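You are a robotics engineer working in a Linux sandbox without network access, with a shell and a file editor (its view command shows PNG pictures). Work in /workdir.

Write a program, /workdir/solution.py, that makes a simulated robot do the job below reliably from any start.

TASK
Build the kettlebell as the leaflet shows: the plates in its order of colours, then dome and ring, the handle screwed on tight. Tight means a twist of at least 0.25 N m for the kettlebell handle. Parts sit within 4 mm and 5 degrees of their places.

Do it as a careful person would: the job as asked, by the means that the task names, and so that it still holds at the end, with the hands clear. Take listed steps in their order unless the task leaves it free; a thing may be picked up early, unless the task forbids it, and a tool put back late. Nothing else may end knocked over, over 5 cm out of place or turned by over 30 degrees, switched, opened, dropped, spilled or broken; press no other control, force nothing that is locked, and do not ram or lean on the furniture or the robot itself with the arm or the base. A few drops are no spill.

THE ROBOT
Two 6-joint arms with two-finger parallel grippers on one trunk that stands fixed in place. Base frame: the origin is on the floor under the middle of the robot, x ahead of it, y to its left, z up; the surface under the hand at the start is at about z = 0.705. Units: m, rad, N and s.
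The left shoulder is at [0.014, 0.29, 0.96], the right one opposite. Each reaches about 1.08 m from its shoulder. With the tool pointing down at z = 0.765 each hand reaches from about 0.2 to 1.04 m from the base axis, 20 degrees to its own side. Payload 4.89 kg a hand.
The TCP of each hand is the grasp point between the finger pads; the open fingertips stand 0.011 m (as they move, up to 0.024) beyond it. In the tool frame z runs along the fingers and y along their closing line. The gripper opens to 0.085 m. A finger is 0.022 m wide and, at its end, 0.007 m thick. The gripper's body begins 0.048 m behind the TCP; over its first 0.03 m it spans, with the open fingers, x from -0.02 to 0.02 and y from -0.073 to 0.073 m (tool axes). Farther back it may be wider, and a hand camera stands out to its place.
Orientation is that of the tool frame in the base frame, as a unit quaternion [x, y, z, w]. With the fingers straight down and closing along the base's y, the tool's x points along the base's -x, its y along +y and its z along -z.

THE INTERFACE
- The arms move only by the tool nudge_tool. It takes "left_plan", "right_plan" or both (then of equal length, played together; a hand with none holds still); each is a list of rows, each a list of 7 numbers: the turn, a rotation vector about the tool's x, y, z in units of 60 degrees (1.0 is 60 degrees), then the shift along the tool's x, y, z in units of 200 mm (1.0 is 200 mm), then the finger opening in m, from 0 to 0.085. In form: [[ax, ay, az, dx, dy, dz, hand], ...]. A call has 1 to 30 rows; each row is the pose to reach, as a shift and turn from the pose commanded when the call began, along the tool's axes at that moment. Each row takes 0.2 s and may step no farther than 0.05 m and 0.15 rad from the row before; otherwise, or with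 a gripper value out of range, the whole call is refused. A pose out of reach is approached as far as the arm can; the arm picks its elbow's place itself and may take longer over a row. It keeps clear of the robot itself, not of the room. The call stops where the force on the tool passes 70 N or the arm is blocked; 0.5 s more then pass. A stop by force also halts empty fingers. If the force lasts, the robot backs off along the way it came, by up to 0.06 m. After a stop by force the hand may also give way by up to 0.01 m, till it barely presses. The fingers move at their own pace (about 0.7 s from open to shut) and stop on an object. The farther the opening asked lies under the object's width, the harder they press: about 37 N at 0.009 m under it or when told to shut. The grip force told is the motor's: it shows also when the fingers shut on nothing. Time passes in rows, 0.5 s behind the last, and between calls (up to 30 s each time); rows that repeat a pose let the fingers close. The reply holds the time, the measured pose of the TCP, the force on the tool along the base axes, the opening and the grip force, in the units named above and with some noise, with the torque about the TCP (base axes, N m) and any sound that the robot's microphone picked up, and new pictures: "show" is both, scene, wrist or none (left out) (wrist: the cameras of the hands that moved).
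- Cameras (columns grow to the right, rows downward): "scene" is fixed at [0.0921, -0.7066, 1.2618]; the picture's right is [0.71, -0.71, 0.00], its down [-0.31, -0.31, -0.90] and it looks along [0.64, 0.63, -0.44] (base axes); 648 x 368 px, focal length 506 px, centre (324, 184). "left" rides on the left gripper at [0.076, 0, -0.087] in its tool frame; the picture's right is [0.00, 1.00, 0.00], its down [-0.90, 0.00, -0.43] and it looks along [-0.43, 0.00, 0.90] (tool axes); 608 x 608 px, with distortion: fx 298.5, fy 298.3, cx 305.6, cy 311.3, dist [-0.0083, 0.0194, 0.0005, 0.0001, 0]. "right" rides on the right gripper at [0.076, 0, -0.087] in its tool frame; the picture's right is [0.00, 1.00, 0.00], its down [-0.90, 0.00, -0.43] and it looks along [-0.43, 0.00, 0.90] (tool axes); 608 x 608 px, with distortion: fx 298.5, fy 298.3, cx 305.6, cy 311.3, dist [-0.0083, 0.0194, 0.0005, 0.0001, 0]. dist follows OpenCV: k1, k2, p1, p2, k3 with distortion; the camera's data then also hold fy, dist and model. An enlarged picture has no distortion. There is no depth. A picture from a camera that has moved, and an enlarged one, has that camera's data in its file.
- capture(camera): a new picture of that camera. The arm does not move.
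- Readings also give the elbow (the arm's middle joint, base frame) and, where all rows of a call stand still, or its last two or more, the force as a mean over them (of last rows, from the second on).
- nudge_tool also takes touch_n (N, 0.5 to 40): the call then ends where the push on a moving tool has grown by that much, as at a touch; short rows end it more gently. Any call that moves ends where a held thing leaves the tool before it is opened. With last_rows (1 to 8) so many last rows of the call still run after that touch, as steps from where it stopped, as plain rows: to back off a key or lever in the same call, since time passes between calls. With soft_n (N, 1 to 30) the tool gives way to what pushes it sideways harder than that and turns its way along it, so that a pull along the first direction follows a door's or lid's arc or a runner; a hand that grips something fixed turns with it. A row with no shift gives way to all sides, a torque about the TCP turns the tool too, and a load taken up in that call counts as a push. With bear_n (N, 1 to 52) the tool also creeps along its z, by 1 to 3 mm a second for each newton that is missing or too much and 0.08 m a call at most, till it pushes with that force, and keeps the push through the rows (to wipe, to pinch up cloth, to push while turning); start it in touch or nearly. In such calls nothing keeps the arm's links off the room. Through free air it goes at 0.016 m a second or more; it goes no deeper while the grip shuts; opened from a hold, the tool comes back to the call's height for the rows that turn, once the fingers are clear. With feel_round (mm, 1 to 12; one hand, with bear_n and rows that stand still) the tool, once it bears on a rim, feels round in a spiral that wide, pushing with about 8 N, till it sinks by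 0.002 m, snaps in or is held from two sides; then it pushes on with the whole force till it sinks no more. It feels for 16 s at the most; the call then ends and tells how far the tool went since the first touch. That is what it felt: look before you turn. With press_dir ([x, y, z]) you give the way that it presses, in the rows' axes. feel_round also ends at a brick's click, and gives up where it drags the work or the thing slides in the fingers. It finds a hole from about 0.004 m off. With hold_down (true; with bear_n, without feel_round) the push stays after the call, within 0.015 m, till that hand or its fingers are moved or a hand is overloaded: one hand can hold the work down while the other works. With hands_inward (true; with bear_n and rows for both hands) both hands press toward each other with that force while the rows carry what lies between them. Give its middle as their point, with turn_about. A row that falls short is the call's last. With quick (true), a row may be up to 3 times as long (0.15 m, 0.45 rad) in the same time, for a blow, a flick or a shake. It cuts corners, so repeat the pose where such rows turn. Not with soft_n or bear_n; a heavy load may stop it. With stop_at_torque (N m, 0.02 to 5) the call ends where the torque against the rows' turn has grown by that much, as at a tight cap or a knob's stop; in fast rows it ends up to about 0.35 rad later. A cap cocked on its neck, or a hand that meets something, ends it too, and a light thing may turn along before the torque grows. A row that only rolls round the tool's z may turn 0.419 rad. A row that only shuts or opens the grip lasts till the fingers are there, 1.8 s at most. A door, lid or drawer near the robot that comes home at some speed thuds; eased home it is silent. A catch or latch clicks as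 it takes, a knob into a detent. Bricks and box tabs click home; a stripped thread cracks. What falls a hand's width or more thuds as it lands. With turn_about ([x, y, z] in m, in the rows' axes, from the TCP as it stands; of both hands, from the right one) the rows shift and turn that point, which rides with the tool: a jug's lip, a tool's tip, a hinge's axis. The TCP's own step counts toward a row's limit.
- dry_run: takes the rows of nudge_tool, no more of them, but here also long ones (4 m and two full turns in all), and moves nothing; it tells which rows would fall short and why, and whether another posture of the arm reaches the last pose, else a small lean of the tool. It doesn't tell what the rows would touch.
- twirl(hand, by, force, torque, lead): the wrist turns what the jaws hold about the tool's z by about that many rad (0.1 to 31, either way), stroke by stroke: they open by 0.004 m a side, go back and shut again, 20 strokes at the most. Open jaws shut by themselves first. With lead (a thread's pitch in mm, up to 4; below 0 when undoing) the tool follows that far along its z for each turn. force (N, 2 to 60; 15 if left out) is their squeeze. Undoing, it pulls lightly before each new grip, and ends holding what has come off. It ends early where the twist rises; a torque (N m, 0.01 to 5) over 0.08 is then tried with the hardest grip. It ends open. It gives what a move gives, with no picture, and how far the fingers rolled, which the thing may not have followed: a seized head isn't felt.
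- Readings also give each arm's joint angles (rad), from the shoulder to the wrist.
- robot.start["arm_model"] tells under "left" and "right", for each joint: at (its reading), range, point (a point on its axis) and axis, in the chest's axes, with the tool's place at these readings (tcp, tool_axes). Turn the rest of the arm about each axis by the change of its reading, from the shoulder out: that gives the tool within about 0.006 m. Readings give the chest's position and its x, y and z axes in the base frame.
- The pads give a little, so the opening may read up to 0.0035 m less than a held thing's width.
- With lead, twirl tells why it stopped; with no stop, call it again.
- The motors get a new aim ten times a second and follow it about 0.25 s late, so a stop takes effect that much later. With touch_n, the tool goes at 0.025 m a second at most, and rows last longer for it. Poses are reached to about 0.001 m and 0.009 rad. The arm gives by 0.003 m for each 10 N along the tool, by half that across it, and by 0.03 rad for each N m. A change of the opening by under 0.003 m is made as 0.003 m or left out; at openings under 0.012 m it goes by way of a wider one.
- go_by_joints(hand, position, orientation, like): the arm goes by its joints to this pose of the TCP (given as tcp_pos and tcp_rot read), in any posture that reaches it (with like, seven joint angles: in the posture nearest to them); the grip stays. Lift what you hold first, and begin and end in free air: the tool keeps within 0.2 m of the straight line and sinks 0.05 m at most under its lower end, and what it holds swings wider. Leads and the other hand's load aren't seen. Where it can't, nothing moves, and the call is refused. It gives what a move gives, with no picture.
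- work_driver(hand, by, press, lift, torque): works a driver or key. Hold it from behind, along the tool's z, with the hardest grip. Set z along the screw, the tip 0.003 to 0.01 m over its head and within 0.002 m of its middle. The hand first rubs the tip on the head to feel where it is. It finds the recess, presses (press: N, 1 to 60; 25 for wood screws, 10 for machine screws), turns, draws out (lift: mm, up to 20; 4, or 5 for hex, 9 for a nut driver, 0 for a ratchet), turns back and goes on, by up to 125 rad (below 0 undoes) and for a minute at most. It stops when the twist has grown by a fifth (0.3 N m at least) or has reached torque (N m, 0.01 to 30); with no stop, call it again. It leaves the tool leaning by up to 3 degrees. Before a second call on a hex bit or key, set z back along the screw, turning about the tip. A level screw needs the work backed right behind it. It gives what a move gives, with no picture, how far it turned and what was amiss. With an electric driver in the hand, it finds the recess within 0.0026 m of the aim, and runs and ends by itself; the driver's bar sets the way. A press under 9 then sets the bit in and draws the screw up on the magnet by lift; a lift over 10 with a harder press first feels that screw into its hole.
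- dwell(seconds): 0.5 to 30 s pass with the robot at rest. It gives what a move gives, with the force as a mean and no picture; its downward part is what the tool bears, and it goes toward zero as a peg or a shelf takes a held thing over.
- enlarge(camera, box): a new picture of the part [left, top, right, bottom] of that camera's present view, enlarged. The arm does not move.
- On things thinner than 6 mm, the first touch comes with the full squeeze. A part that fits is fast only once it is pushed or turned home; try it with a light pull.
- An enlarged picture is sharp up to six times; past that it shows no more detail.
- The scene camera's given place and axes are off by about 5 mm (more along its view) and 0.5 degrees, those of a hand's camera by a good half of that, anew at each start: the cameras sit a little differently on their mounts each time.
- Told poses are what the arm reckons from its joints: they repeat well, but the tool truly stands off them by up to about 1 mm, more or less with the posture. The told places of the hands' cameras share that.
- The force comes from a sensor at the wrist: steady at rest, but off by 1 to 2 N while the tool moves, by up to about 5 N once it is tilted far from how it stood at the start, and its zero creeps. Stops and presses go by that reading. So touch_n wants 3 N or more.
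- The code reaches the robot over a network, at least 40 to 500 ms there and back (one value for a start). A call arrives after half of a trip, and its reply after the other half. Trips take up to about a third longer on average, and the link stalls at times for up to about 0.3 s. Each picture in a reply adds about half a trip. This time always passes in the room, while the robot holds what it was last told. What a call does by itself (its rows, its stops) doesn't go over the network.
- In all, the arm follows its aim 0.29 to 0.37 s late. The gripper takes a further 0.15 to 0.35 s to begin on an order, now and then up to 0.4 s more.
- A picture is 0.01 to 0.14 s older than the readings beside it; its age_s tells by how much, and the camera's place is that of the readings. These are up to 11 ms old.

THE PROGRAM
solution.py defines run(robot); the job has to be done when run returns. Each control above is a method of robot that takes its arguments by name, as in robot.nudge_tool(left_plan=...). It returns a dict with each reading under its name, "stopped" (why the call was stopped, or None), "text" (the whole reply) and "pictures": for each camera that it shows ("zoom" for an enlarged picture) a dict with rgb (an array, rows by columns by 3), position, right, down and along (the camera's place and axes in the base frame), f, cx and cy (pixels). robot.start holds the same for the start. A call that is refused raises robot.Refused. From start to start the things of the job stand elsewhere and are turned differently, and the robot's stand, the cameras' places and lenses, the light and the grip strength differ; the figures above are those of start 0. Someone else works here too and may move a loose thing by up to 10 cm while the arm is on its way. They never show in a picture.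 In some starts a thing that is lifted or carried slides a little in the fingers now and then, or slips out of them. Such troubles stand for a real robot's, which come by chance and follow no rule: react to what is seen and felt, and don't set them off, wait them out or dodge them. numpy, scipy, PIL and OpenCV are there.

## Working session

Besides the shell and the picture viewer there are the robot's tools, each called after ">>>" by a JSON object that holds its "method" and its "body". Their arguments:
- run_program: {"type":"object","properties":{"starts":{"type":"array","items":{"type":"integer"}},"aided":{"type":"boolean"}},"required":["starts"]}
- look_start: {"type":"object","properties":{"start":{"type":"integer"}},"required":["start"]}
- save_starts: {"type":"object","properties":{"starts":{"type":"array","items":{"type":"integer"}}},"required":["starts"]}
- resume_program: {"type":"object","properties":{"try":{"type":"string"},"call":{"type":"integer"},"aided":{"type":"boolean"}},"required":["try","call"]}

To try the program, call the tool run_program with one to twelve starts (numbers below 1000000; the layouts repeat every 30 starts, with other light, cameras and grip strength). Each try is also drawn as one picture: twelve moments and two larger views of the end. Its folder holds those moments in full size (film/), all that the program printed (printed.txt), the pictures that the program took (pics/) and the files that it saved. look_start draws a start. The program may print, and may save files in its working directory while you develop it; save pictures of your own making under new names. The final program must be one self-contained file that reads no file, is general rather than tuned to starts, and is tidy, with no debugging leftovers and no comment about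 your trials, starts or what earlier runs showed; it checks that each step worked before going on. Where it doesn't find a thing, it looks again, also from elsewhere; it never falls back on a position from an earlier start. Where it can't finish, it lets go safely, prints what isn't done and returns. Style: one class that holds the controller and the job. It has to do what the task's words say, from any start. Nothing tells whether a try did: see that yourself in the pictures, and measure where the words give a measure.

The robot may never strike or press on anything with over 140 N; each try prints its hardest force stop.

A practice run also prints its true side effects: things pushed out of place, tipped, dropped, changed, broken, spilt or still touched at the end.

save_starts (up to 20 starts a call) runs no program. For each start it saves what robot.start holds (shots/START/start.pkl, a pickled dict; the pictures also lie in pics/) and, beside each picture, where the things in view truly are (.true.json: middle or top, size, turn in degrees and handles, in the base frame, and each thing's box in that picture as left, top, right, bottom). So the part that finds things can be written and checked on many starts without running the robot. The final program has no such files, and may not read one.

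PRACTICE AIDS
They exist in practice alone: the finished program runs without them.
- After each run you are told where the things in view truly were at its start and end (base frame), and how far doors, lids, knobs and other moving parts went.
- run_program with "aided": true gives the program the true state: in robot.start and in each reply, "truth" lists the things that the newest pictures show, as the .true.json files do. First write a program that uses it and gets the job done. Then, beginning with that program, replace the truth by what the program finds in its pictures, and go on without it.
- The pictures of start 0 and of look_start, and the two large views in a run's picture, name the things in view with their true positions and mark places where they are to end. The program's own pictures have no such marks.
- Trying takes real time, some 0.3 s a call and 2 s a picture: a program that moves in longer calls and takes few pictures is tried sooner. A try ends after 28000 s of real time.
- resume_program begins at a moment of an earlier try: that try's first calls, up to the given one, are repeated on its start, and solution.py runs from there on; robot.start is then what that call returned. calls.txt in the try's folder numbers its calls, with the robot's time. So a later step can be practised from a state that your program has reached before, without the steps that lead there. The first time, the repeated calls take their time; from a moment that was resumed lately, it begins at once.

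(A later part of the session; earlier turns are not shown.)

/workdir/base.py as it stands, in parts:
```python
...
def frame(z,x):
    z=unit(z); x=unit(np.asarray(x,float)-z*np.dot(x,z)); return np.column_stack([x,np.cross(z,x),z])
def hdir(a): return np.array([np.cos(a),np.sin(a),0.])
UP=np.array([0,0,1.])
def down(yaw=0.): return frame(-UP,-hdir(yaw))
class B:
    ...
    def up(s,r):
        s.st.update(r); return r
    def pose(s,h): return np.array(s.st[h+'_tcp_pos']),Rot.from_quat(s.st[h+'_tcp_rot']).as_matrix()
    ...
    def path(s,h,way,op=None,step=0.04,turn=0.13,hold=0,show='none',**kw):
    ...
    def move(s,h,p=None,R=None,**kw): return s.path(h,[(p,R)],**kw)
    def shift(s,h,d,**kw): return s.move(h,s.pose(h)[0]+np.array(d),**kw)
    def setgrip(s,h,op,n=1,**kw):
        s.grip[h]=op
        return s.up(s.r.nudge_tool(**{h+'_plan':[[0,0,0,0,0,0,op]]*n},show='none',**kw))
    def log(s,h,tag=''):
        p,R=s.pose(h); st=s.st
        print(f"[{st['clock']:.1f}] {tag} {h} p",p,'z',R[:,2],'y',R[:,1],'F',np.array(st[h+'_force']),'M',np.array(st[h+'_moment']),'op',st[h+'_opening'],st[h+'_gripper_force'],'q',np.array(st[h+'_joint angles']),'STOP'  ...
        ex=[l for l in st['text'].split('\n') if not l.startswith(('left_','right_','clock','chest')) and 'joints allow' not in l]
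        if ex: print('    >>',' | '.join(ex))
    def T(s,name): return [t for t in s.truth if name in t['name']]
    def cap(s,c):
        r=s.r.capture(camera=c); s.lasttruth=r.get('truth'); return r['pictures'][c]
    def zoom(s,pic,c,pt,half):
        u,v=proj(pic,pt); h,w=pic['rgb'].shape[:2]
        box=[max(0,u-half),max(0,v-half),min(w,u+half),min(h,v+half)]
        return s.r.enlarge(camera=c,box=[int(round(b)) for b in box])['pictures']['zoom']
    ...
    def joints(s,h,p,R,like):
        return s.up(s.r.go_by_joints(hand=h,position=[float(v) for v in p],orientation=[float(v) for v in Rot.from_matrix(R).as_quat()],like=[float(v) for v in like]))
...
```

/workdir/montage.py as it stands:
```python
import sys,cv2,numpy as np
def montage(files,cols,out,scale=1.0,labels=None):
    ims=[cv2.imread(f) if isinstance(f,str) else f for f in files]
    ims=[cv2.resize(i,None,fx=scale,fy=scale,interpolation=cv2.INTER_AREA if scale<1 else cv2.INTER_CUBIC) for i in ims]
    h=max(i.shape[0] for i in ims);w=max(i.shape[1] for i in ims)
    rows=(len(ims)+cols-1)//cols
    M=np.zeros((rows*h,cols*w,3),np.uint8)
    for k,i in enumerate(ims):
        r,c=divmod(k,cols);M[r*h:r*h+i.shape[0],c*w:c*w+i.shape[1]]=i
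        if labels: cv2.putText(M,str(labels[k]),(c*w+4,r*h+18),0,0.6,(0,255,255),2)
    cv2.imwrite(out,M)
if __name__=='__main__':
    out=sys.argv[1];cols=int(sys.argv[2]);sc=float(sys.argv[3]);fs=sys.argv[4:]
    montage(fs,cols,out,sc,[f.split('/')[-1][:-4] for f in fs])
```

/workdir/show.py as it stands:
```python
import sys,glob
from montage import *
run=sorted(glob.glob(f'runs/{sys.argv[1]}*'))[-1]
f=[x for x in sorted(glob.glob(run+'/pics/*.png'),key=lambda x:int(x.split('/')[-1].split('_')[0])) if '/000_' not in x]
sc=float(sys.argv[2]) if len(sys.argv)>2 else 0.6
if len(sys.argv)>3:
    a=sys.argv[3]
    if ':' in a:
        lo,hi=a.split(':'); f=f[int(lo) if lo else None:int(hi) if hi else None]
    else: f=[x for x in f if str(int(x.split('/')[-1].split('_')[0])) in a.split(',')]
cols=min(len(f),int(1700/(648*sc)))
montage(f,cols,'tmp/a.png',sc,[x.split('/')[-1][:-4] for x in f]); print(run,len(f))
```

View /workdir/runs/007_start3/film.png

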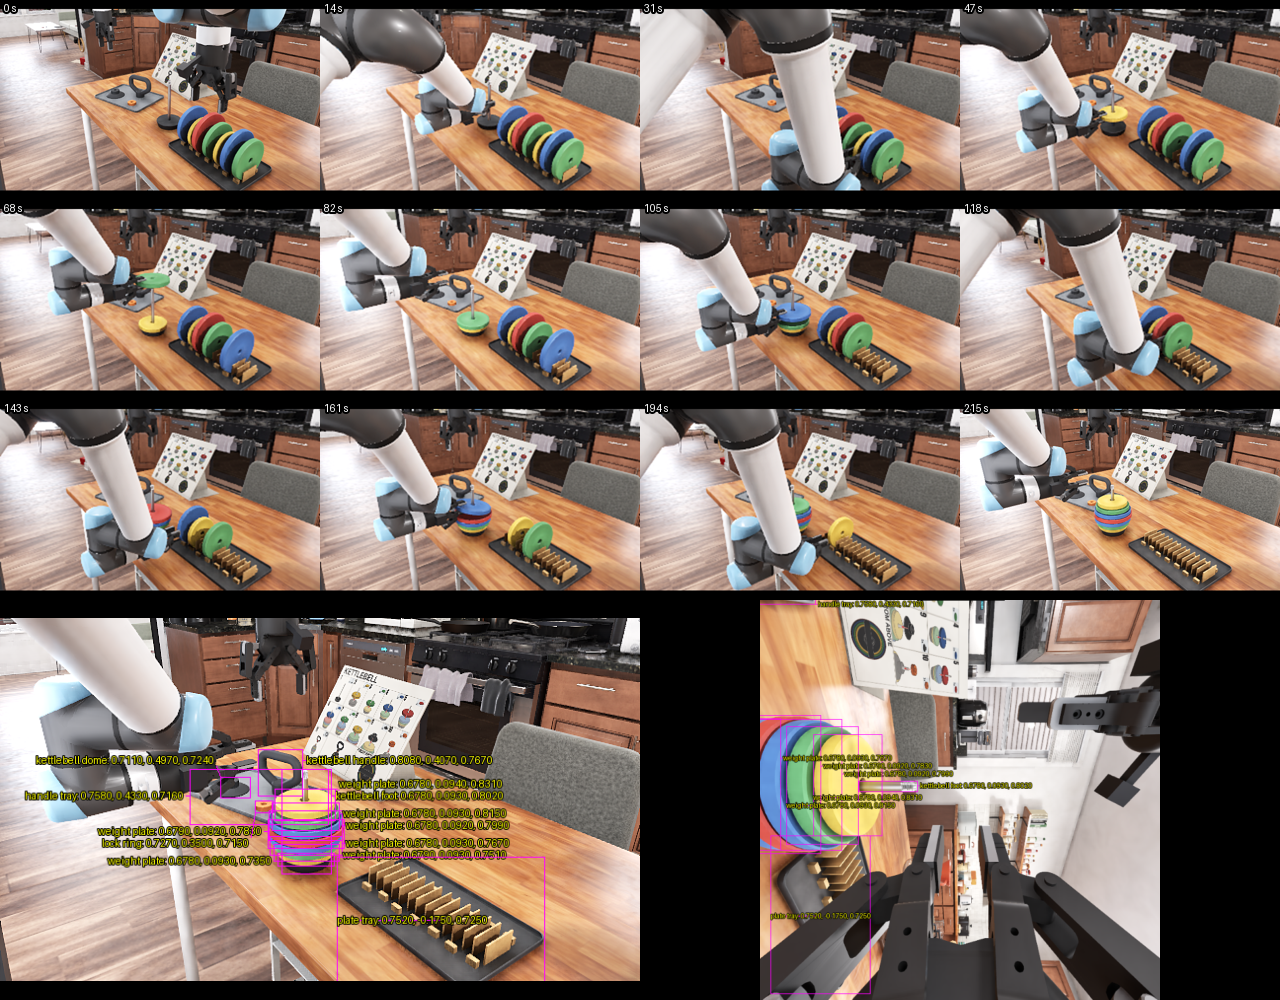

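```bash
cd /workdir; tail -2 runs/007_start3/calls.txt; cat > e1.py <<'EOF'
def run(robot):
    s=B(robot); print(robot.start.keys())
    foot=np.array([0.678,0.093,0]); dome=np.array([0.711,0.497,0]); ring=np.array([0.727,0.35,0]); hd=np.array([0.808,0.407,0]); hy=np.radians(-72)
    R=frame([1,0,0],[0,0,1]); H=frame([1,0,0],[0,1,0])
    s.move('right',[foot[0]-0.13,foot[1]-0.13,0.88],frame([1,1,0],[0,0,1]),op=0.085)
    D=down(0)
    def Z(p,z): return np.array([p[0],p[1],z])
    s.move('left',Z(dome,0.95),D,op=0.07)
    s.move('left',Z(dome,0.78),D); s.cap('left')
    s.move('left',Z(dome,0.744),D,touch_n=5); s.log('left')
    s.setgrip('left',0); s.log('left'); s.cap('left')
    s.path('left',[(Z(dome,0.95),D),(Z(foot,0.95),D),(Z(foot,0.942),D)],hold=3); s.log('left','over')
    s.cap('left'); pic=s.cap('right'); s.zoom(pic,'right',Z(foot,0.91),90)
    s.move('left',Z(foot,0.87),D,step=0.005,touch_n=8); s.log('left','down')
    s.setgrip('left',0.07); s.move('left',Z(foot,0.95),D)
    s.path('left',[(Z(ring,0.95),D),(Z(ring,0.76),D)]); s.cap('left')
    s.move('left',Z(ring,0.733),D,touch_n=5); s.log('left')
    s.setgrip('left',0); s.log('left'); s.cap('left')
    s.path('left',[(Z(ring,0.95),D),(Z(foot,0.95),D),(Z(foot,0.932),D)],hold=3); s.log('left','over')
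    s.cap('left'); pic=s.cap('right'); s.zoom(pic,'right',Z(foot,0.91),60)
    s.move('left',Z(foot,0.888),D,step=0.005,touch_n=8); s.log('left','down')
    s.setgrip('left',0.06); s.move('left',Z(foot,0.95),D)
    pic=s.cap('right'); s.zoom(pic,'right',Z(foot,0.88),60); print([(t['name'],t['centre'],t['tilt']) for t in s.lasttruth if 'plate' not in t['name']])
    G=down(hy)
    s.path('left',[(Z(hd,0.95),G),(Z(hd,0.87),G)]); s.cap('left')
    s.move('left',Z(hd,0.815),G,touch_n=5); s.log('left')
    s.setgrip('left',0); s.log('left'); s.cap('left')
    s.path('left',[(Z(hd,0.9),G),(Z((hd+foot)/2,1.04),G),(Z(foot,1.04),G),(Z(foot,1.02),G)],hold=3); s.log('left','over')
    s.cap('left'); pic=s.cap('right'); s.zoom(pic,'right',Z(foot,0.95),130); print([(t['name'],t['centre'],t['tilt']) for t in s.lasttruth if 'plate' not in t['name']])
    s.move('left',Z(foot,0.985),G,step=0.004,touch_n=8); s.log('left','down')
    pic=s.cap('right'); s.zoom(pic,'right',Z(foot,0.9),60); print([(t['name'],t['centre'],t['tilt']) for t in s.lasttruth if 'plate' not in t['name']])
EOF
cat base.py e1.py > solution.py
```

```text
111 213.2 s capture
112 214.6 s nudge_tool
```

>>> {"method": "resume_program", "body": {"try": "007_start3", "call": 112, "aided": true}}

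```text
start 3: the program ran to its end; ended at 272 s after 40 calls; force stops 0; side effects: kb handle is still touched; picture: runs/008_start3/film.png
truly, at the start (base frame, m): kettlebell foot middle [0.758, 0.094, 0.802], turned -94.0 degrees; weight plate middle [0.752, -0.058, 0.778], turned -90.0 degrees; weight plate middle [0.752, -0.097, 0.764], turned -90.0 degrees; weight plate middle [0.752, -0.136, 0.781], turned -90.0 degrees; weight plate middle [0.752, -0.175, 0.772], turned -90.0 degrees; weight plate middle [0.752, -0.214, 0.764], turned -90.0 degrees; weight plate middle [0.752, -0.253, 0.778], turned -90.0 degrees; weight plate middle [0.752, -0.292, 0.772], turned -90.0 degrees; kettlebell dome middle [0.711, 0.497, 0.724], turned -72.0 degrees; lock ring middle [0.727, 0.35, 0.715], turned -72.0 degrees; kettlebell handle middle [0.808, 0.407, 0.767], turned -72.0 degrees; plate tray middle [0.752, -0.175, 0.725], turned -90.0 degrees; handle tray middle [0.758, 0.433, 0.716], turned -72.0 degrees; coffee mill drawer middle [0.868, -0.52, 0.737], slid to 0.0 (shut 0.0, open 0.075); coffee mill middle [0.89, -0.52, 0.788], turned -90.0 degrees
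truly, at the end (base frame, m): kettlebell foot middle [0.678, 0.093, 0.802], turned -94.0 degrees; weight plate middle [0.678, 0.092, 0.799], turned -88.0 degrees; weight plate middle [0.678, 0.094, 0.831], turned -87.0 degrees; weight plate middle [0.679, 0.092, 0.783], turned -88.0 degrees; weight plate middle [0.678, 0.093, 0.815], turned -86.0 degrees; weight plate middle [0.678, 0.093, 0.735], turned -86.0 degrees; weight plate middle [0.678, 0.093, 0.767], turned -88.0 degrees; weight plate middle [0.679, 0.093, 0.751], turned -83.0 degrees; kettlebell dome middle [0.678, 0.093, 0.854], turned -72.0 degrees; lock ring middle [0.677, 0.093, 0.875], turned -72.0 degrees; kettlebell handle middle [0.678, 0.093, 0.947], turned -72.0 degrees; plate tray middle [0.752, -0.175, 0.725], turned -90.0 degrees
truly, parts that move: coffee mill drawer slides from 0 (shut) to 75 (open) mm: 0 at the start, 0 to 0 on the way, 0 at the end
4  0.     1.639  2.402  1.573 -0.096]  
[251.0] over left p [0.6767 0.0933 0.9313] z [ 0.002  0.    -1.   ] y [0. 1. 0.] F [-0.2 -0.2 -0.1] M [ 0.03 -0.02 -0.01] op 0.0415 21.5 q [0.295 0.55  0.    1.412 1.963 1.573 0.295]  
[254.0] down left p [0.6774 0.0926 0.8937] z [ 0.004  0.002 -1.   ] y [-0.     1.     0.002] F [0.2 0.3 1.2] M [-0.04  0.03 -0.02] op 0.0415 21.7 q [0.295 0.588 0.    1.452 2.044 1.573 0.295] STOP stopped in row 9 (left hand): the force on the tool changed by as much as was asked; the commanded pose now lies on the row's line, as far along as the tool got
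    >> stopped in row 9 (left hand): the force on the tool changed by as much as was asked; the commanded pose now lies on the row's line, as far along as the tool got
[('kettlebell foot', [0.678, 0.093, 0.802], 0), ('kettlebell dome', [0.678, 0.093, 0.854], 0), ('lock ring', [0.677, 0.093, 0.875], 0), ('kettlebell handle', [0.808, 0.407, 0.767], 0), ('handle tray', [0.758, 0.433, 0.716], 0)]
[262.9]  left p [0.8083 0.4075 0.8154] z [ 0.0007  0.0044 -1.    ] y [0.952  0.306  0.0021] F [0.3 0.1 0.6] M [-0.01  0.05 -0.01] op 0.0598 0.0 q [-0.162  0.787  0.     1.33   2.119  1.574 -1.422]  
[264.5]  left p [0.8083 0.4075 0.8153] z [ 0.0056  0.0009 -1.    ] y [0.952  0.306  0.0056] F [-1.1  0.   0.7] M [-0.02 -0.02 -0.03] op 0.0235 22.6 q [-0.162  0.785  0.     1.333  2.124  1.571 -1.422]  
[268.9] over left p [0.6794 0.0929 1.0209] z [ 0.0009 -0.0056 -1.    ] y [ 0.9494  0.314  -0.0009] F [-0.2 -0.1 -4.4] M [ 0.   -0.03 -0.01] op 0.0235 21.8 q [ 0.291  0.494  0.     1.26   1.756  1.564 -0.96 ]  
[('kettlebell foot', [0.678, 0.093, 0.802], 0), ('kettlebell dome', [0.678, 0.093, 0.854], 0), ('lock ring', [0.677, 0.093, 0.875], 0), ('kettlebell handle', [0.679, 0.092, 0.973], 1)]
[271.8] down left p [0.6781 0.0936 0.9949] z [-0.0009  0.0056 -1.    ] y [0.952  0.306  0.0009] F [-0.8  0.2 -5. ] M [ 0.08 -0.11 -0.02] op 0.0235 21.9 q [ 0.295  0.508  0.     1.306  1.81   1.576 -0.965] STOP stopped in row 9 (left hand): the force on the tool changed by as much as was asked; the commanded pose now lies on the row's line, as far along as the tool got
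    >> stopped in row 9 (left hand): the force on the tool changed by as much as was asked; the commanded pose now lies on the row's line, as far along as the tool got
[('kettlebell foot', [0.678, 0.093, 0.802], 0), ('kettlebell dome', [0.678, 0.093, 0.854], 0), ('lock ring', [0.677, 0.093, 0.875], 0), ('kettlebell handle', [0.678, 0.093, 0.947], 0)]
```

```bash
cd /workdir; grep -v "^\[(\|^\[{\|^{" runs/008_start3/printed.txt | cut -c1-210 | sed 's/ q \[.*\]//' | head -9; tail -6 runs/008_start3/calls.txt; python3 show.py 008 0.5
```

```text
dict_keys(['stopped', 'text', 'clock', 'left_tcp_pos', 'left_tcp_rot', 'left_force', 'left_moment', 'left_opening', 'left_gripper_force', 'left_joint angles', 'left_elbow', 'right_tcp_pos', 'right_tcp_rot', 'ri
[225.5]  left p [0.7108 0.4971 0.7437] z [ 0.002 -0.002 -1.   ] y [ 0.     1.    -0.002] F [-0.2 -0.1  0.3] M [ 0.03 -0.03 -0.02] op 0.0704 0.0  
[227.6]  left p [0.7113 0.4971 0.7445] z [ 0.002  0.    -1.   ] y [0. 1. 0.] F [1.7 1.2 0.5] M [-0.06  0.01  0.05] op 0.0435 21.7  
[232.7] over left p [0.6793 0.0938 0.9425] z [-0.004 -0.004 -1.   ] y [-0.     1.    -0.004] F [ 0.   0.  -4.3] M [ 0.   -0.01 -0.01] op 0.0435 21.9  
[237.1] down left p [0.6782 0.0928 0.8747] z [ 0.002  0.002 -1.   ] y [-0.002  1.     0.002] F [-0.7  0.2 -1.9] M [-0.08 -0.08 -0.01] op 0.0435 21.0 STOP stopped in
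    >> stopped in row 15 (left hand): the force on the tool changed by as much as was asked; the commanded pose now lies on the row's line, as far along as the tool got
[244.6]  left p [0.727  0.3498 0.7338] z [ 0.002 -0.002 -1.   ] y [ 0.     1.    -0.002] F [-0.2 -0.3  0.9] M [ 0.04 -0.01 -0.01] op 0.0704 0.0  
[246.7]  left p [0.7269 0.35   0.7339] z [-0.004  0.    -1.   ] y [0. 1. 0.] F [-0.5 -0.2  0.2] M [ 0.03 -0.06 -0.03] op 0.0415 21.3  
[251.0] over left p [0.6767 0.0933 0.9313] z [ 0.002  0.    -1.   ] y [0. 1. 0.] F [-0.2 -0.2 -0.1] M [ 0.03 -0.02 -0.01] op 0.0415 21.5  
147 269.0 s capture
148 269.2 s capture
149 269.4 s enlarge
150 271.8 s nudge_tool
151 271.9 s capture
152 272.0 s enlarge
runs/008_start3 19
```

View /workdir/tmp/a.png

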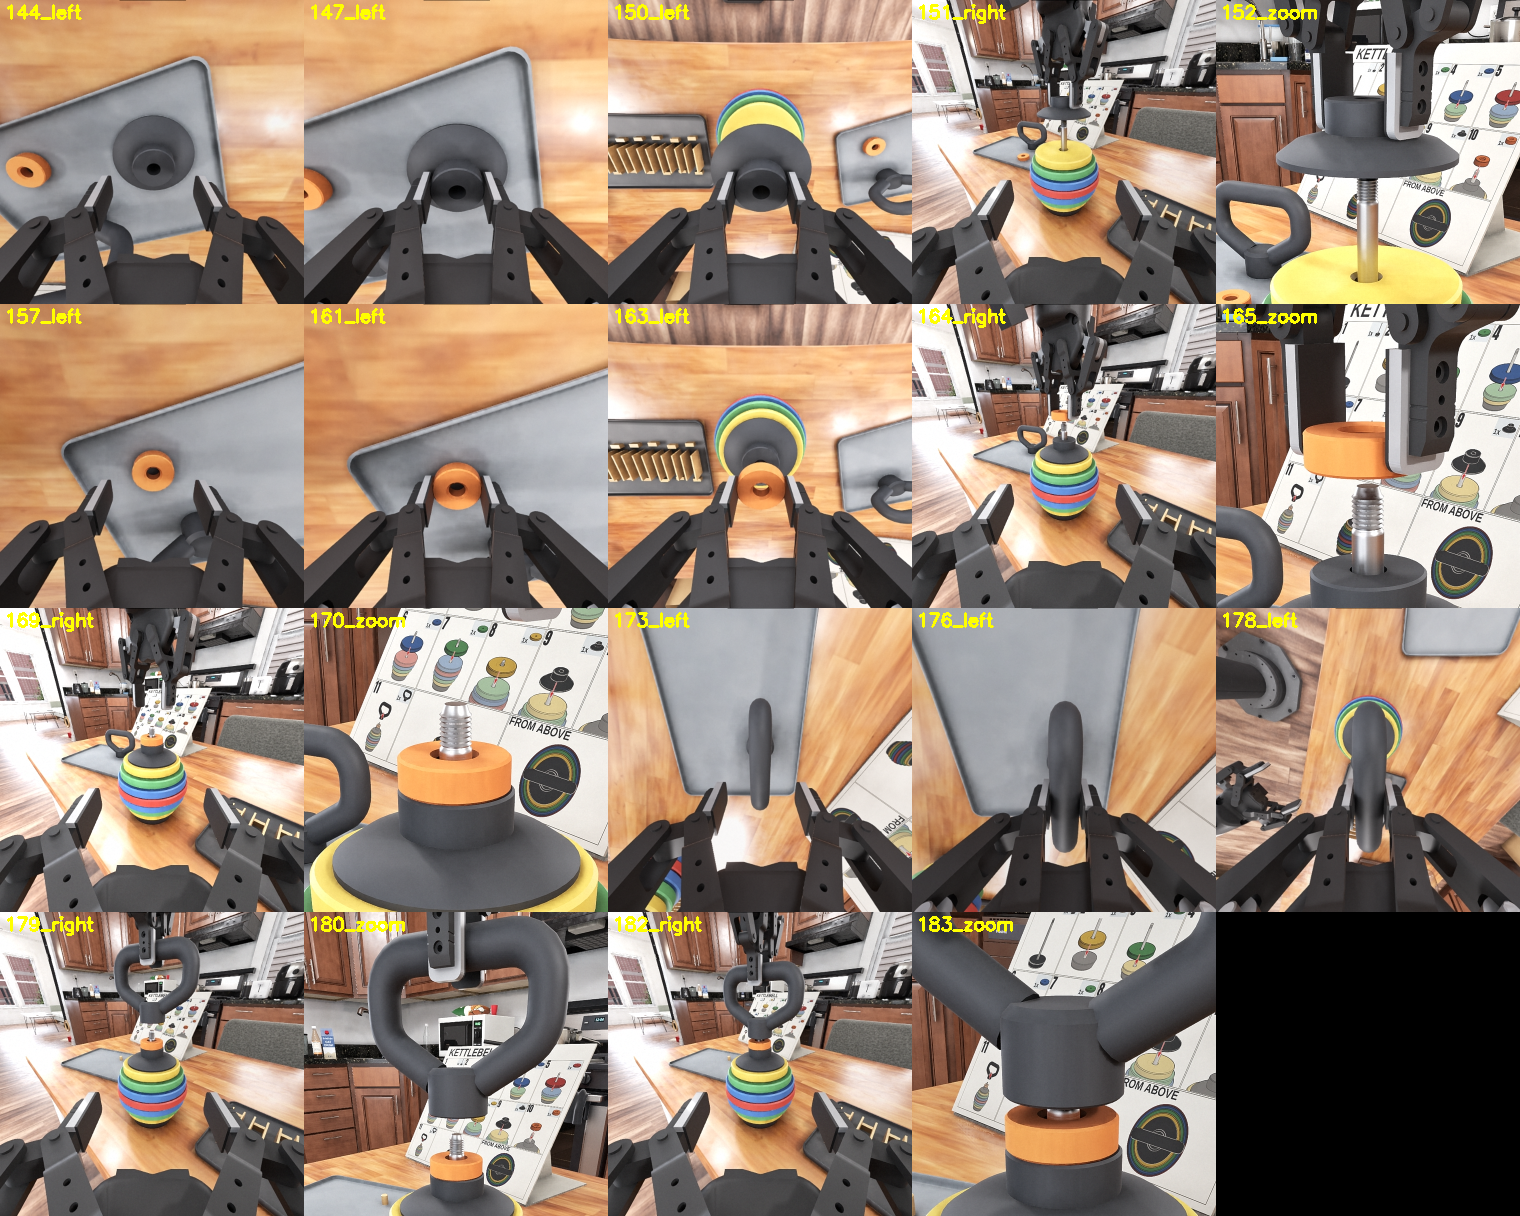

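```bash
cd /workdir; cat > e1.py <<'EOF'
def run(robot):
    s=B(robot); h='left'
    def spin(a,step,**kw):
        n=int(np.ceil(abs(a)/step))
        return s.up(robot.nudge_tool(left_plan=[[0,0,float(a*k/n/(np.pi/3)),0,0,0,0.0] for k in range(1,n+1)],show='none',**kw))
    def tr():
        s.cap('right'); print('   ',[(t['name'][-4:],t['centre'],t['yaw'],t['tilt']) for t in s.lasttruth if 'plate' not in t['name']])
    s.grip[h]=0
    for k in range(10):
        a=min(np.pi,s.st['left_joint angles'][6]+2.6)
        r=spin(a,0.2,bear_n=8,stop_at_torque=0.2); s.log(h,'turn'); tr()
        if r['stopped']: break
        p,R=s.pose(h)
        s.setgrip(h,0.06)
        s.path(h,[(p+[0,0,0.04],R),(p+[0,0,0.04],R@Rot.from_rotvec([0,0,-np.pi/2]).as_matrix()),(p+[0,0,0.04],R@Rot.from_rotvec([0,0,-np.pi]).as_matrix()),(p+[0,0,0.001],None)],hold=1)
        s.setgrip(h,0); s.log(h,'regrip')
    for k in range(8):
        r=spin(0.06,0.02); s.log(h,'tight'); 
        if abs(s.st['left_moment'][2])>0.9: break
    tr(); pic=s.cap('right'); s.zoom(pic,'right',[0.678,0.093,0.9],60)
    s.setgrip(h,0.06); s.shift(h,[0,0,0.05]); tr()
EOF
cat base.py e1.py > solution.py
```

```text
(no output)
```

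>>> {"method": "resume_program", "body": {"try": "008_start3", "call": 150, "aided": true}}

```text
start 3: the program ran to its end; ended at 373 s after 46 calls; force stops 0; side effects: none; picture: runs/009_start3/film.png
truly, at the start (base frame, m): kettlebell foot middle [0.758, 0.094, 0.802], turned -94.0 degrees; weight plate middle [0.752, -0.058, 0.778], turned -90.0 degrees; weight plate middle [0.752, -0.097, 0.764], turned -90.0 degrees; weight plate middle [0.752, -0.136, 0.781], turned -90.0 degrees; weight plate middle [0.752, -0.175, 0.772], turned -90.0 degrees; weight plate middle [0.752, -0.214, 0.764], turned -90.0 degrees; weight plate middle [0.752, -0.253, 0.778], turned -90.0 degrees; weight plate middle [0.752, -0.292, 0.772], turned -90.0 degrees; kettlebell dome middle [0.711, 0.497, 0.724], turned -72.0 degrees; lock ring middle [0.727, 0.35, 0.715], turned -72.0 degrees; kettlebell handle middle [0.808, 0.407, 0.767], turned -72.0 degrees; plate tray middle [0.752, -0.175, 0.725], turned -90.0 degrees; handle tray middle [0.758, 0.433, 0.716], turned -72.0 degrees; coffee mill drawer middle [0.868, -0.52, 0.737], slid to 0.0 (shut 0.0, open 0.075); coffee mill middle [0.89, -0.52, 0.788], turned -90.0 degrees
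truly, at the end (base frame, m): kettlebell foot middle [0.678, 0.093, 0.802], turned -94.0 degrees; weight plate middle [0.678, 0.092, 0.799], turned -88.0 degrees; weight plate middle [0.678, 0.094, 0.831], turned -88.0 degrees; weight plate middle [0.679, 0.092, 0.783], turned -88.0 degrees; weight plate middle [0.678, 0.093, 0.815], turned -86.0 degrees; weight plate middle [0.678, 0.093, 0.735], turned -86.0 degrees; weight plate middle [0.678, 0.093, 0.767], turned -88.0 degrees; weight plate middle [0.679, 0.093, 0.751], turned -84.0 degrees; kettlebell dome middle [0.678, 0.093, 0.854], turned -72.0 degrees; lock ring middle [0.678, 0.093, 0.875], turned -73.0 degrees; kettlebell handle middle [0.678, 0.093, 0.942], turned -22.0 degrees; plate tray middle [0.752, -0.175, 0.725], turned -90.0 degrees
truly, parts that move: coffee mill drawer slides from 0 (shut) to 75 (open) mm: 0 at the start, 0 to 0 on the way, 0 at the end
[ 0.08  0.15 -0.01] op 0.0231 1.9 q [ 0.293  0.492  0.     1.269  1.763  1.566 -1.138] STOP stopped in row 11 (left hand): the held thing left the tool; the commanded pose is now the measured one
    >> stopped in row 11 (left hand): the held thing left the tool; the commanded pose is now the measured one
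    [('foot', [0.678, 0.093, 0.802], -94.0, 0), ('dome', [0.678, 0.093, 0.854], -72.0, 0), ('ring', [0.678, 0.093, 0.875], -73.0, 0), ('ndle', [0.678, 0.093, 0.942], 3.0, 0)]
[359.9] tight left p [0.6798 0.0931 1.0193] z [-0.0012 -0.0043 -1.    ] y [ 0.9959  0.0905 -0.0016] F [ 3.   0.5 10.5] M [ 0.01 -0.08  0.02] op 0.0 11.9 q [ 0.291  0.496  0.     1.262  1.758  1.566 -1.189]  
[361.2] tight left p [0.6797 0.093  1.0193] z [-0.0014 -0.0043 -1.    ] y [ 0.9998  0.0198 -0.0015] F [ 3.   0.5 10. ] M [ 0.02 -0.09  0.02] op 0.0 12.5 q [ 0.291  0.497  0.     1.26   1.756  1.566 -1.258]  
[362.5] tight left p [0.6797 0.0929 1.0193] z [-0.0001 -0.0057 -1.    ] y [ 0.9992 -0.0396  0.0001] F [ 3.1  0.3 10.6] M [ 0.04 -0.06  0.04] op 0.0 11.9 q [ 0.291  0.496  0.     1.262  1.758  1.566 -1.318]  
[363.8] tight left p [0.6796 0.0928 1.0193] z [-0.0001 -0.0028 -1.    ] y [ 0.9954 -0.0961  0.0001] F [ 2.9  0.8 10.5] M [ 0.02 -0.13  0.01] op 0.0 12.0 q [ 0.291  0.496  0.     1.262  1.758  1.567 -1.375]  
[365.1] tight left p [0.6795 0.0928 1.0193] z [ 0.0022 -0.0087 -1.    ] y [ 0.9879 -0.1551  0.0035] F [ 2.8  0.2 10.2] M [ 0.07 -0.09  0.02] op 0.0 11.6 q [ 0.291  0.494  0.     1.267  1.765  1.566 -1.435]  
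[366.5] tight left p [0.6794 0.0926 1.0193] z [ 0.0025 -0.0031 -1.    ] y [ 0.9769 -0.2137  0.0031] F [ 2.9  0.4 10.4] M [ 0.01 -0.05  0.  ] op 0.0 12.1 q [ 0.293  0.494  0.     1.265  1.763  1.569 -1.492]  
[367.8] tight left p [0.6794 0.0926 1.0193] z [ 0.0036 -0.0048 -1.    ] y [ 0.962  -0.2731  0.0048] F [ 1.6 -1.6 10. ] M [-0.01 -0.06  0.04] op 0.0 12.3 q [ 0.291  0.494  0.     1.265  1.765  1.567 -1.555]  
[369.1] tight left p [0.6794 0.0926 1.0192] z [ 0.0002 -0.0072 -1.    ] y [ 0.9439 -0.3302  0.0026] F [ 1.6 -2.  10.1] M [-0.02 -0.05  0.03] op 0.0 12.1 q [ 0.291  0.494  0.     1.264  1.761  1.564 -1.618]  
    [('foot', [0.678, 0.093, 0.802], -94.0, 0), ('dome', [0.678, 0.093, 0.854], -72.0, 0), ('ring', [0.678, 0.093, 0.875], -73.0, 0), ('ndle', [0.678, 0.093, 0.942], -22.0, 0)]
    [('foot', [0.678, 0.093, 0.802], -94.0, 0), ('dome', [0.678, 0.093, 0.854], -72.0, 0), ('ring', [0.678, 0.093, 0.875], -73.0, 0), ('ndle', [0.678, 0.093, 0.942], -22.0, 0)]
```

```bash
cd /workdir; cat runs/009_start3/printed.txt | cut -c1-250 | sed 's/ q \[.*\]//; s/ y \[[^]]*\]//'
```

```text
[274.2] turn left p [0.6788 0.0931 0.9944] z [-0.0003  0.002  -1.    ] F [-0.1  0.4  2.5] M [-0.05  0.04  0.02] op 0.0235 21.8  
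    [('foot', [0.678, 0.093, 0.802], -94.0, 0), ('dome', [0.678, 0.093, 0.854], -72.0, 0), ('ring', [0.677, 0.093, 0.875], -72.0, 0), ('ndle', [0.678, 0.093, 0.946], -166.0, 0)]
[285.0] regrip left p [0.6784 0.0932 0.9924] z [-0.0042  0.0015 -1.    ] F [-0.7  1.9  0.4] M [-0.02 -0.03  0.01] op 0.0235 22.3  
[288.9] turn left p [0.6781 0.0931 0.9915] z [ 0.0017  0.0022 -1.    ] F [-0.5  0.6  8.3] M [0.14 0.1  0.04] op 0.0235 21.7  
    [('foot', [0.678, 0.093, 0.802], -94.0, 0), ('dome', [0.678, 0.093, 0.854], -72.0, 0), ('ring', [0.677, 0.093, 0.875], -72.0, 0), ('ndle', [0.678, 0.093, 0.945], 14.0, 0), ('tray', [0.758, 0.433, 0.716], -72.0, 0)]
[299.2] regrip left p [0.6781 0.093  0.9886] z [-0.0042  0.0015 -1.    ] F [-0.1  1.1  0.6] M [ 0.06  0.02 -0.03] op 0.0235 21.2  
[303.1] turn left p [0.6784 0.0931 0.9876] z [ 0.0037  0.0025 -1.    ] F [-1.8  1.1  8.1] M [0.05 0.12 0.03] op 0.0235 21.8  
    [('foot', [0.678, 0.093, 0.802], -94.0, 0), ('dome', [0.678, 0.093, 0.854], -72.0, 0), ('ring', [0.677, 0.093, 0.875], -72.0, 0), ('ndle', [0.678, 0.093, 0.945], -166.0, 0), ('tray', [0.758, 0.433, 0.716], -72.0, 0)]
[313.9] regrip left p [0.6785 0.0932 0.9854] z [-0.0002  0.002  -1.    ] F [ 0.2 -0.7  0.1] M [-0.02 -0.01 -0.03] op 0.0235 21.6  
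[317.8] turn left p [0.6782 0.0929 0.9845] z [ 0.002   0.0002 -1.    ] F [-1.4  0.   8.7] M [0.09 0.1  0.01] op 0.0235 21.5  
    [('foot', [0.678, 0.093, 0.802], -94.0, 0), ('dome', [0.678, 0.093, 0.854], -72.0, 0), ('ring', [0.677, 0.093, 0.875], -73.0, 0), ('ndle', [0.678, 0.093, 0.944], 14.0, 0), ('tray', [0.758, 0.433, 0.716], -72.0, 0)]
[328.1] regrip left p [0.6784 0.0932 0.9815] z [-0.0042  0.0015 -1.    ] F [0.  0.5 0.4] M [ 0.08  0.07 -0.03] op 0.0231 21.8  
[332.0] turn left p [0.6785 0.093  0.9809] z [ 0.002   0.0002 -1.    ] F [-0.7  0.6  8.1] M [0.06 0.12 0.02] op 0.0231 21.6  
    [('foot', [0.678, 0.093, 0.802], -94.0, 0), ('dome', [0.678, 0.093, 0.854], -72.0, 0), ('ring', [0.677, 0.093, 0.875], -73.0, 0), ('ndle', [0.678, 0.093, 0.943], -166.0, 0), ('tray', [0.758, 0.433, 0.716], -72.0, 0)]
[342.3] regrip left p [0.6781 0.093  0.9783] z [-0.0042  0.0015 -1.    ] F [0.1 0.1 1. ] M [ 0.02  0.06 -0.01] op 0.0231 21.8  
[346.2] turn left p [0.6785 0.0932 0.9776] z [ 0.002   0.0003 -1.    ] F [-0.7  0.   9.2] M [ 0.19 -0.08  0.04] op 0.0231 21.8  
    [('foot', [0.678, 0.093, 0.802], -94.0, 0), ('dome', [0.678, 0.093, 0.854], -72.0, 0), ('ring', [0.677, 0.093, 0.875], -73.0, 0), ('ndle', [0.678, 0.093, 0.942], 15.0, 0), ('tray', [0.758, 0.433, 0.716], -72.0, 0)]
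[355.7] regrip left p [0.6785 0.0934 1.0021] z [ 0.0198  0.0025 -0.9998] F [-6.7  1.9 55. ] M [ 0.32  0.08 -0.04] op 0.0881 13.7  
[358.4] turn left p [0.6775 0.0927 1.0194] z [ 0.0004 -0.0056 -1.    ] F [ 0.7 -0.2  4.8] M [ 0.08  0.15 -0.01] op 0.0231 1.9 STOP stopped in row 11 (left hand): the hel
    >> stopped in row 11 (left hand): the held thing left the tool; the commanded pose is now the measured one
    [('foot', [0.678, 0.093, 0.802], -94.0, 0), ('dome', [0.678, 0.093, 0.854], -72.0, 0), ('ring', [0.678, 0.093, 0.875], -73.0, 0), ('ndle', [0.678, 0.093, 0.942], 3.0, 0)]
[359.9] tight left p [0.6798 0.0931 1.0193] z [-0.0012 -0.0043 -1.    ] F [ 3.   0.5 10.5] M [ 0.01 -0.08  0.02] op 0.0 11.9  
[361.2] tight left p [0.6797 0.093  1.0193] z [-0.0014 -0.0043 -1.    ] F [ 3.   0.5 10. ] M [ 0.02 -0.09  0.02] op 0.0 12.5  
[362.5] tight left p [0.6797 0.0929 1.0193] z [-0.0001 -0.0057 -1.    ] F [ 3.1  0.3 10.6] M [ 0.04 -0.06  0.04] op 0.0 11.9  
[363.8] tight left p [0.6796 0.0928 1.0193] z [-0.0001 -0.0028 -1.    ] F [ 2.9  0.8 10.5] M [ 0.02 -0.13  0.01] op 0.0 12.0  
[365.1] tight left p [0.6795 0.0928 1.0193] z [ 0.0022 -0.0087 -1.    ] F [ 2.8  0.2 10.2] M [ 0.07 -0.09  0.02] op 0.0 11.6  
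[366.5] tight left p [0.6794 0.0926 1.0193] z [ 0.0025 -0.0031 -1.    ] F [ 2.9  0.4 10.4] M [ 0.01 -0.05  0.  ] op 0.0 12.1  
[367.8] tight left p [0.6794 0.0926 1.0193] z [ 0.0036 -0.0048 -1.    ] F [ 1.6 -1.6 10. ] M [-0.01 -0.06  0.04] op 0.0 12.3  
[369.1] tight left p [0.6794 0.0926 1.0192] z [ 0.0002 -0.0072 -1.    ] F [ 1.6 -2.  10.1] M [-0.02 -0.05  0.03] op 0.0 12.1  
    [('foot', [0.678, 0.093, 0.802], -94.0, 0), ('dome', [0.678, 0.093, 0.854], -72.0, 0), ('ring', [0.678, 0.093, 0.875], -73.0, 0), ('ndle', [0.678, 0.093, 0.942], -22.0, 0)]
    [('foot', [0.678, 0.093, 0.802], -94.0, 0), ('dome', [0.678, 0.093, 0.854], -72.0, 0), ('ring', [0.678, 0.093, 0.875], -73.0, 0), ('ndle', [0.678, 0.093, 0.942], -22.0, 0)]
```

```bash
cd /workdir; python3 - <<'EOF'
import pickle,numpy as np
A=[];
for i in range(30):
    d=pickle.load(open(f'shots/{i}/start.pkl','rb'))
    A.append(d['left_tcp_pos']+d['right_tcp_pos']+d['left_tcp_rot']+d['right_tcp_rot']+[d['pictures']['left']['f'],d['pictures']['right']['f'],d['pictures']['left']['dist'][0],d['pictures']['left']['rgb'].shape[0]])
A=np.array(A);np.set_printoptions(precision=3,suppress=True,linewidth=200);print(A.min(0));print(A.max(0))
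EOF
cat > e1.py <<'EOF'
import pickle
EYE=np.array([0.076,0,-0.087])
def aim(eye,target,xdir,off=np.radians(15)):
    A=frame(np.asarray(target)-eye,xdir); R=A@Rot.from_rotvec([0,off,0]).as_matrix()
    return np.asarray(eye)-R@EYE,R
def run(robot):
    s=B(robot); D=[]; T={}
    def note(tr):
        for t in tr or []: T[(t['name'],tuple(np.round(t['centre'],2)))]=t
    note(s.truth)
    def shot(h,tag,pt=None,half=None):
        pic=s.cap(h); note(s.lasttruth); D.append((tag,h,pic,s.pose(h),s.lasttruth))
        if pt is not None:
            for q,hf in zip(pt,half): D.append((tag+'z',h,s.zoom(pic,h,q,hf),s.pose(h),None))
    def G(n): return [t for k,t in T.items() if n in k[0]]
    def Z(p,z): return np.array([p[0],p[1],z])
    s.move('left',*aim(np.array([0.58,0.22,1.22]),[0.76,0.22,0.705],[-1,0,0]),hold=2); s.log('left'); shot('left','survey')
    s.move('right',*aim(np.array([0.58,-0.25,1.22]),[0.76,-0.25,0.705],[-1,0,0]),hold=2); s.log('right'); shot('right','survey')
    foot=np.array(G('foot')[0]['centre']); pl=sorted(G('weight plate'),key=lambda t:-t['centre'][1])
    R=frame([1,0,0],[0,0,1])
    s.move('right',[0.48,-0.40,1.08],down(0))
    s.joints('right',[0.55,-0.3,1.0],R,[0,0,0,2.0,0.4,-1.57,0.0]); s.log('right')
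    if np.hypot(foot[0]-0.06,foot[1]-0.42)<0.87:
        for a in (-np.pi/2,0,np.pi/2):
            s.path('left',[(Z(foot,1.0),down(a)),(Z(foot,0.95),down(a))],hold=2); s.log('left'); shot('left','cal',[Z(foot,0.9),Z(foot,0.727)],[50,65])
        s.move('left',Z(foot,1.02)+[0,0.076,0],down(np.pi/2),hold=2); s.log('left'); shot('left','over',[Z(foot,0.9)],[55])
    for n,z in (('dome',0.80),('ring',0.78),('kettlebell handle',0.90)):
        t=G(n)[0]; c=t['centre']; Dn=down(np.radians(t['yaw']) if 'handle' in n else 0)
        s.path('left',[(Z(c,0.93),Dn),(Z(c,z),Dn)],hold=2); s.log('left'); shot('left',n); s.move('left',Z(c,0.93))
    s.move('right',[foot[0]-0.17,foot[1],0.84],R,hold=2,op=0.05); shot('right','foot',[Z(foot,0.727)],[90])
    a=np.radians(pl[0]['yaw']+90); pit=np.radians(10); R=frame(hdir(a)*np.cos(pit)-UP*np.sin(pit),UP)
    for i in (1,4,6):
        c=np.array(pl[i]['centre']); s.path('right',[(c-R[:,2]*0.16,R),(c-R[:,2]*0.125,R)],hold=2,op=0.025); s.log('right'); shot('right',f'plate{i}'); s.move('right',c-R[:,2]*0.16)
    pickle.dump((D,T),open('data.pkl','wb'))
EOF
cat base.py e1.py > solution.py
```

```text
[  0.513   0.081   0.963   0.378  -0.647   0.96   -0.001   1.     -0.001  -0.001  -0.001   1.     -0.002  -0.001 298.5   298.5    -0.008 608.   ]
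[  0.715   0.42    1.066   0.714  -0.122   1.065   0.001   1.      0.      0.001   0.001   1.      0.001   0.002 298.5   298.5    -0.008 608.   ]
```

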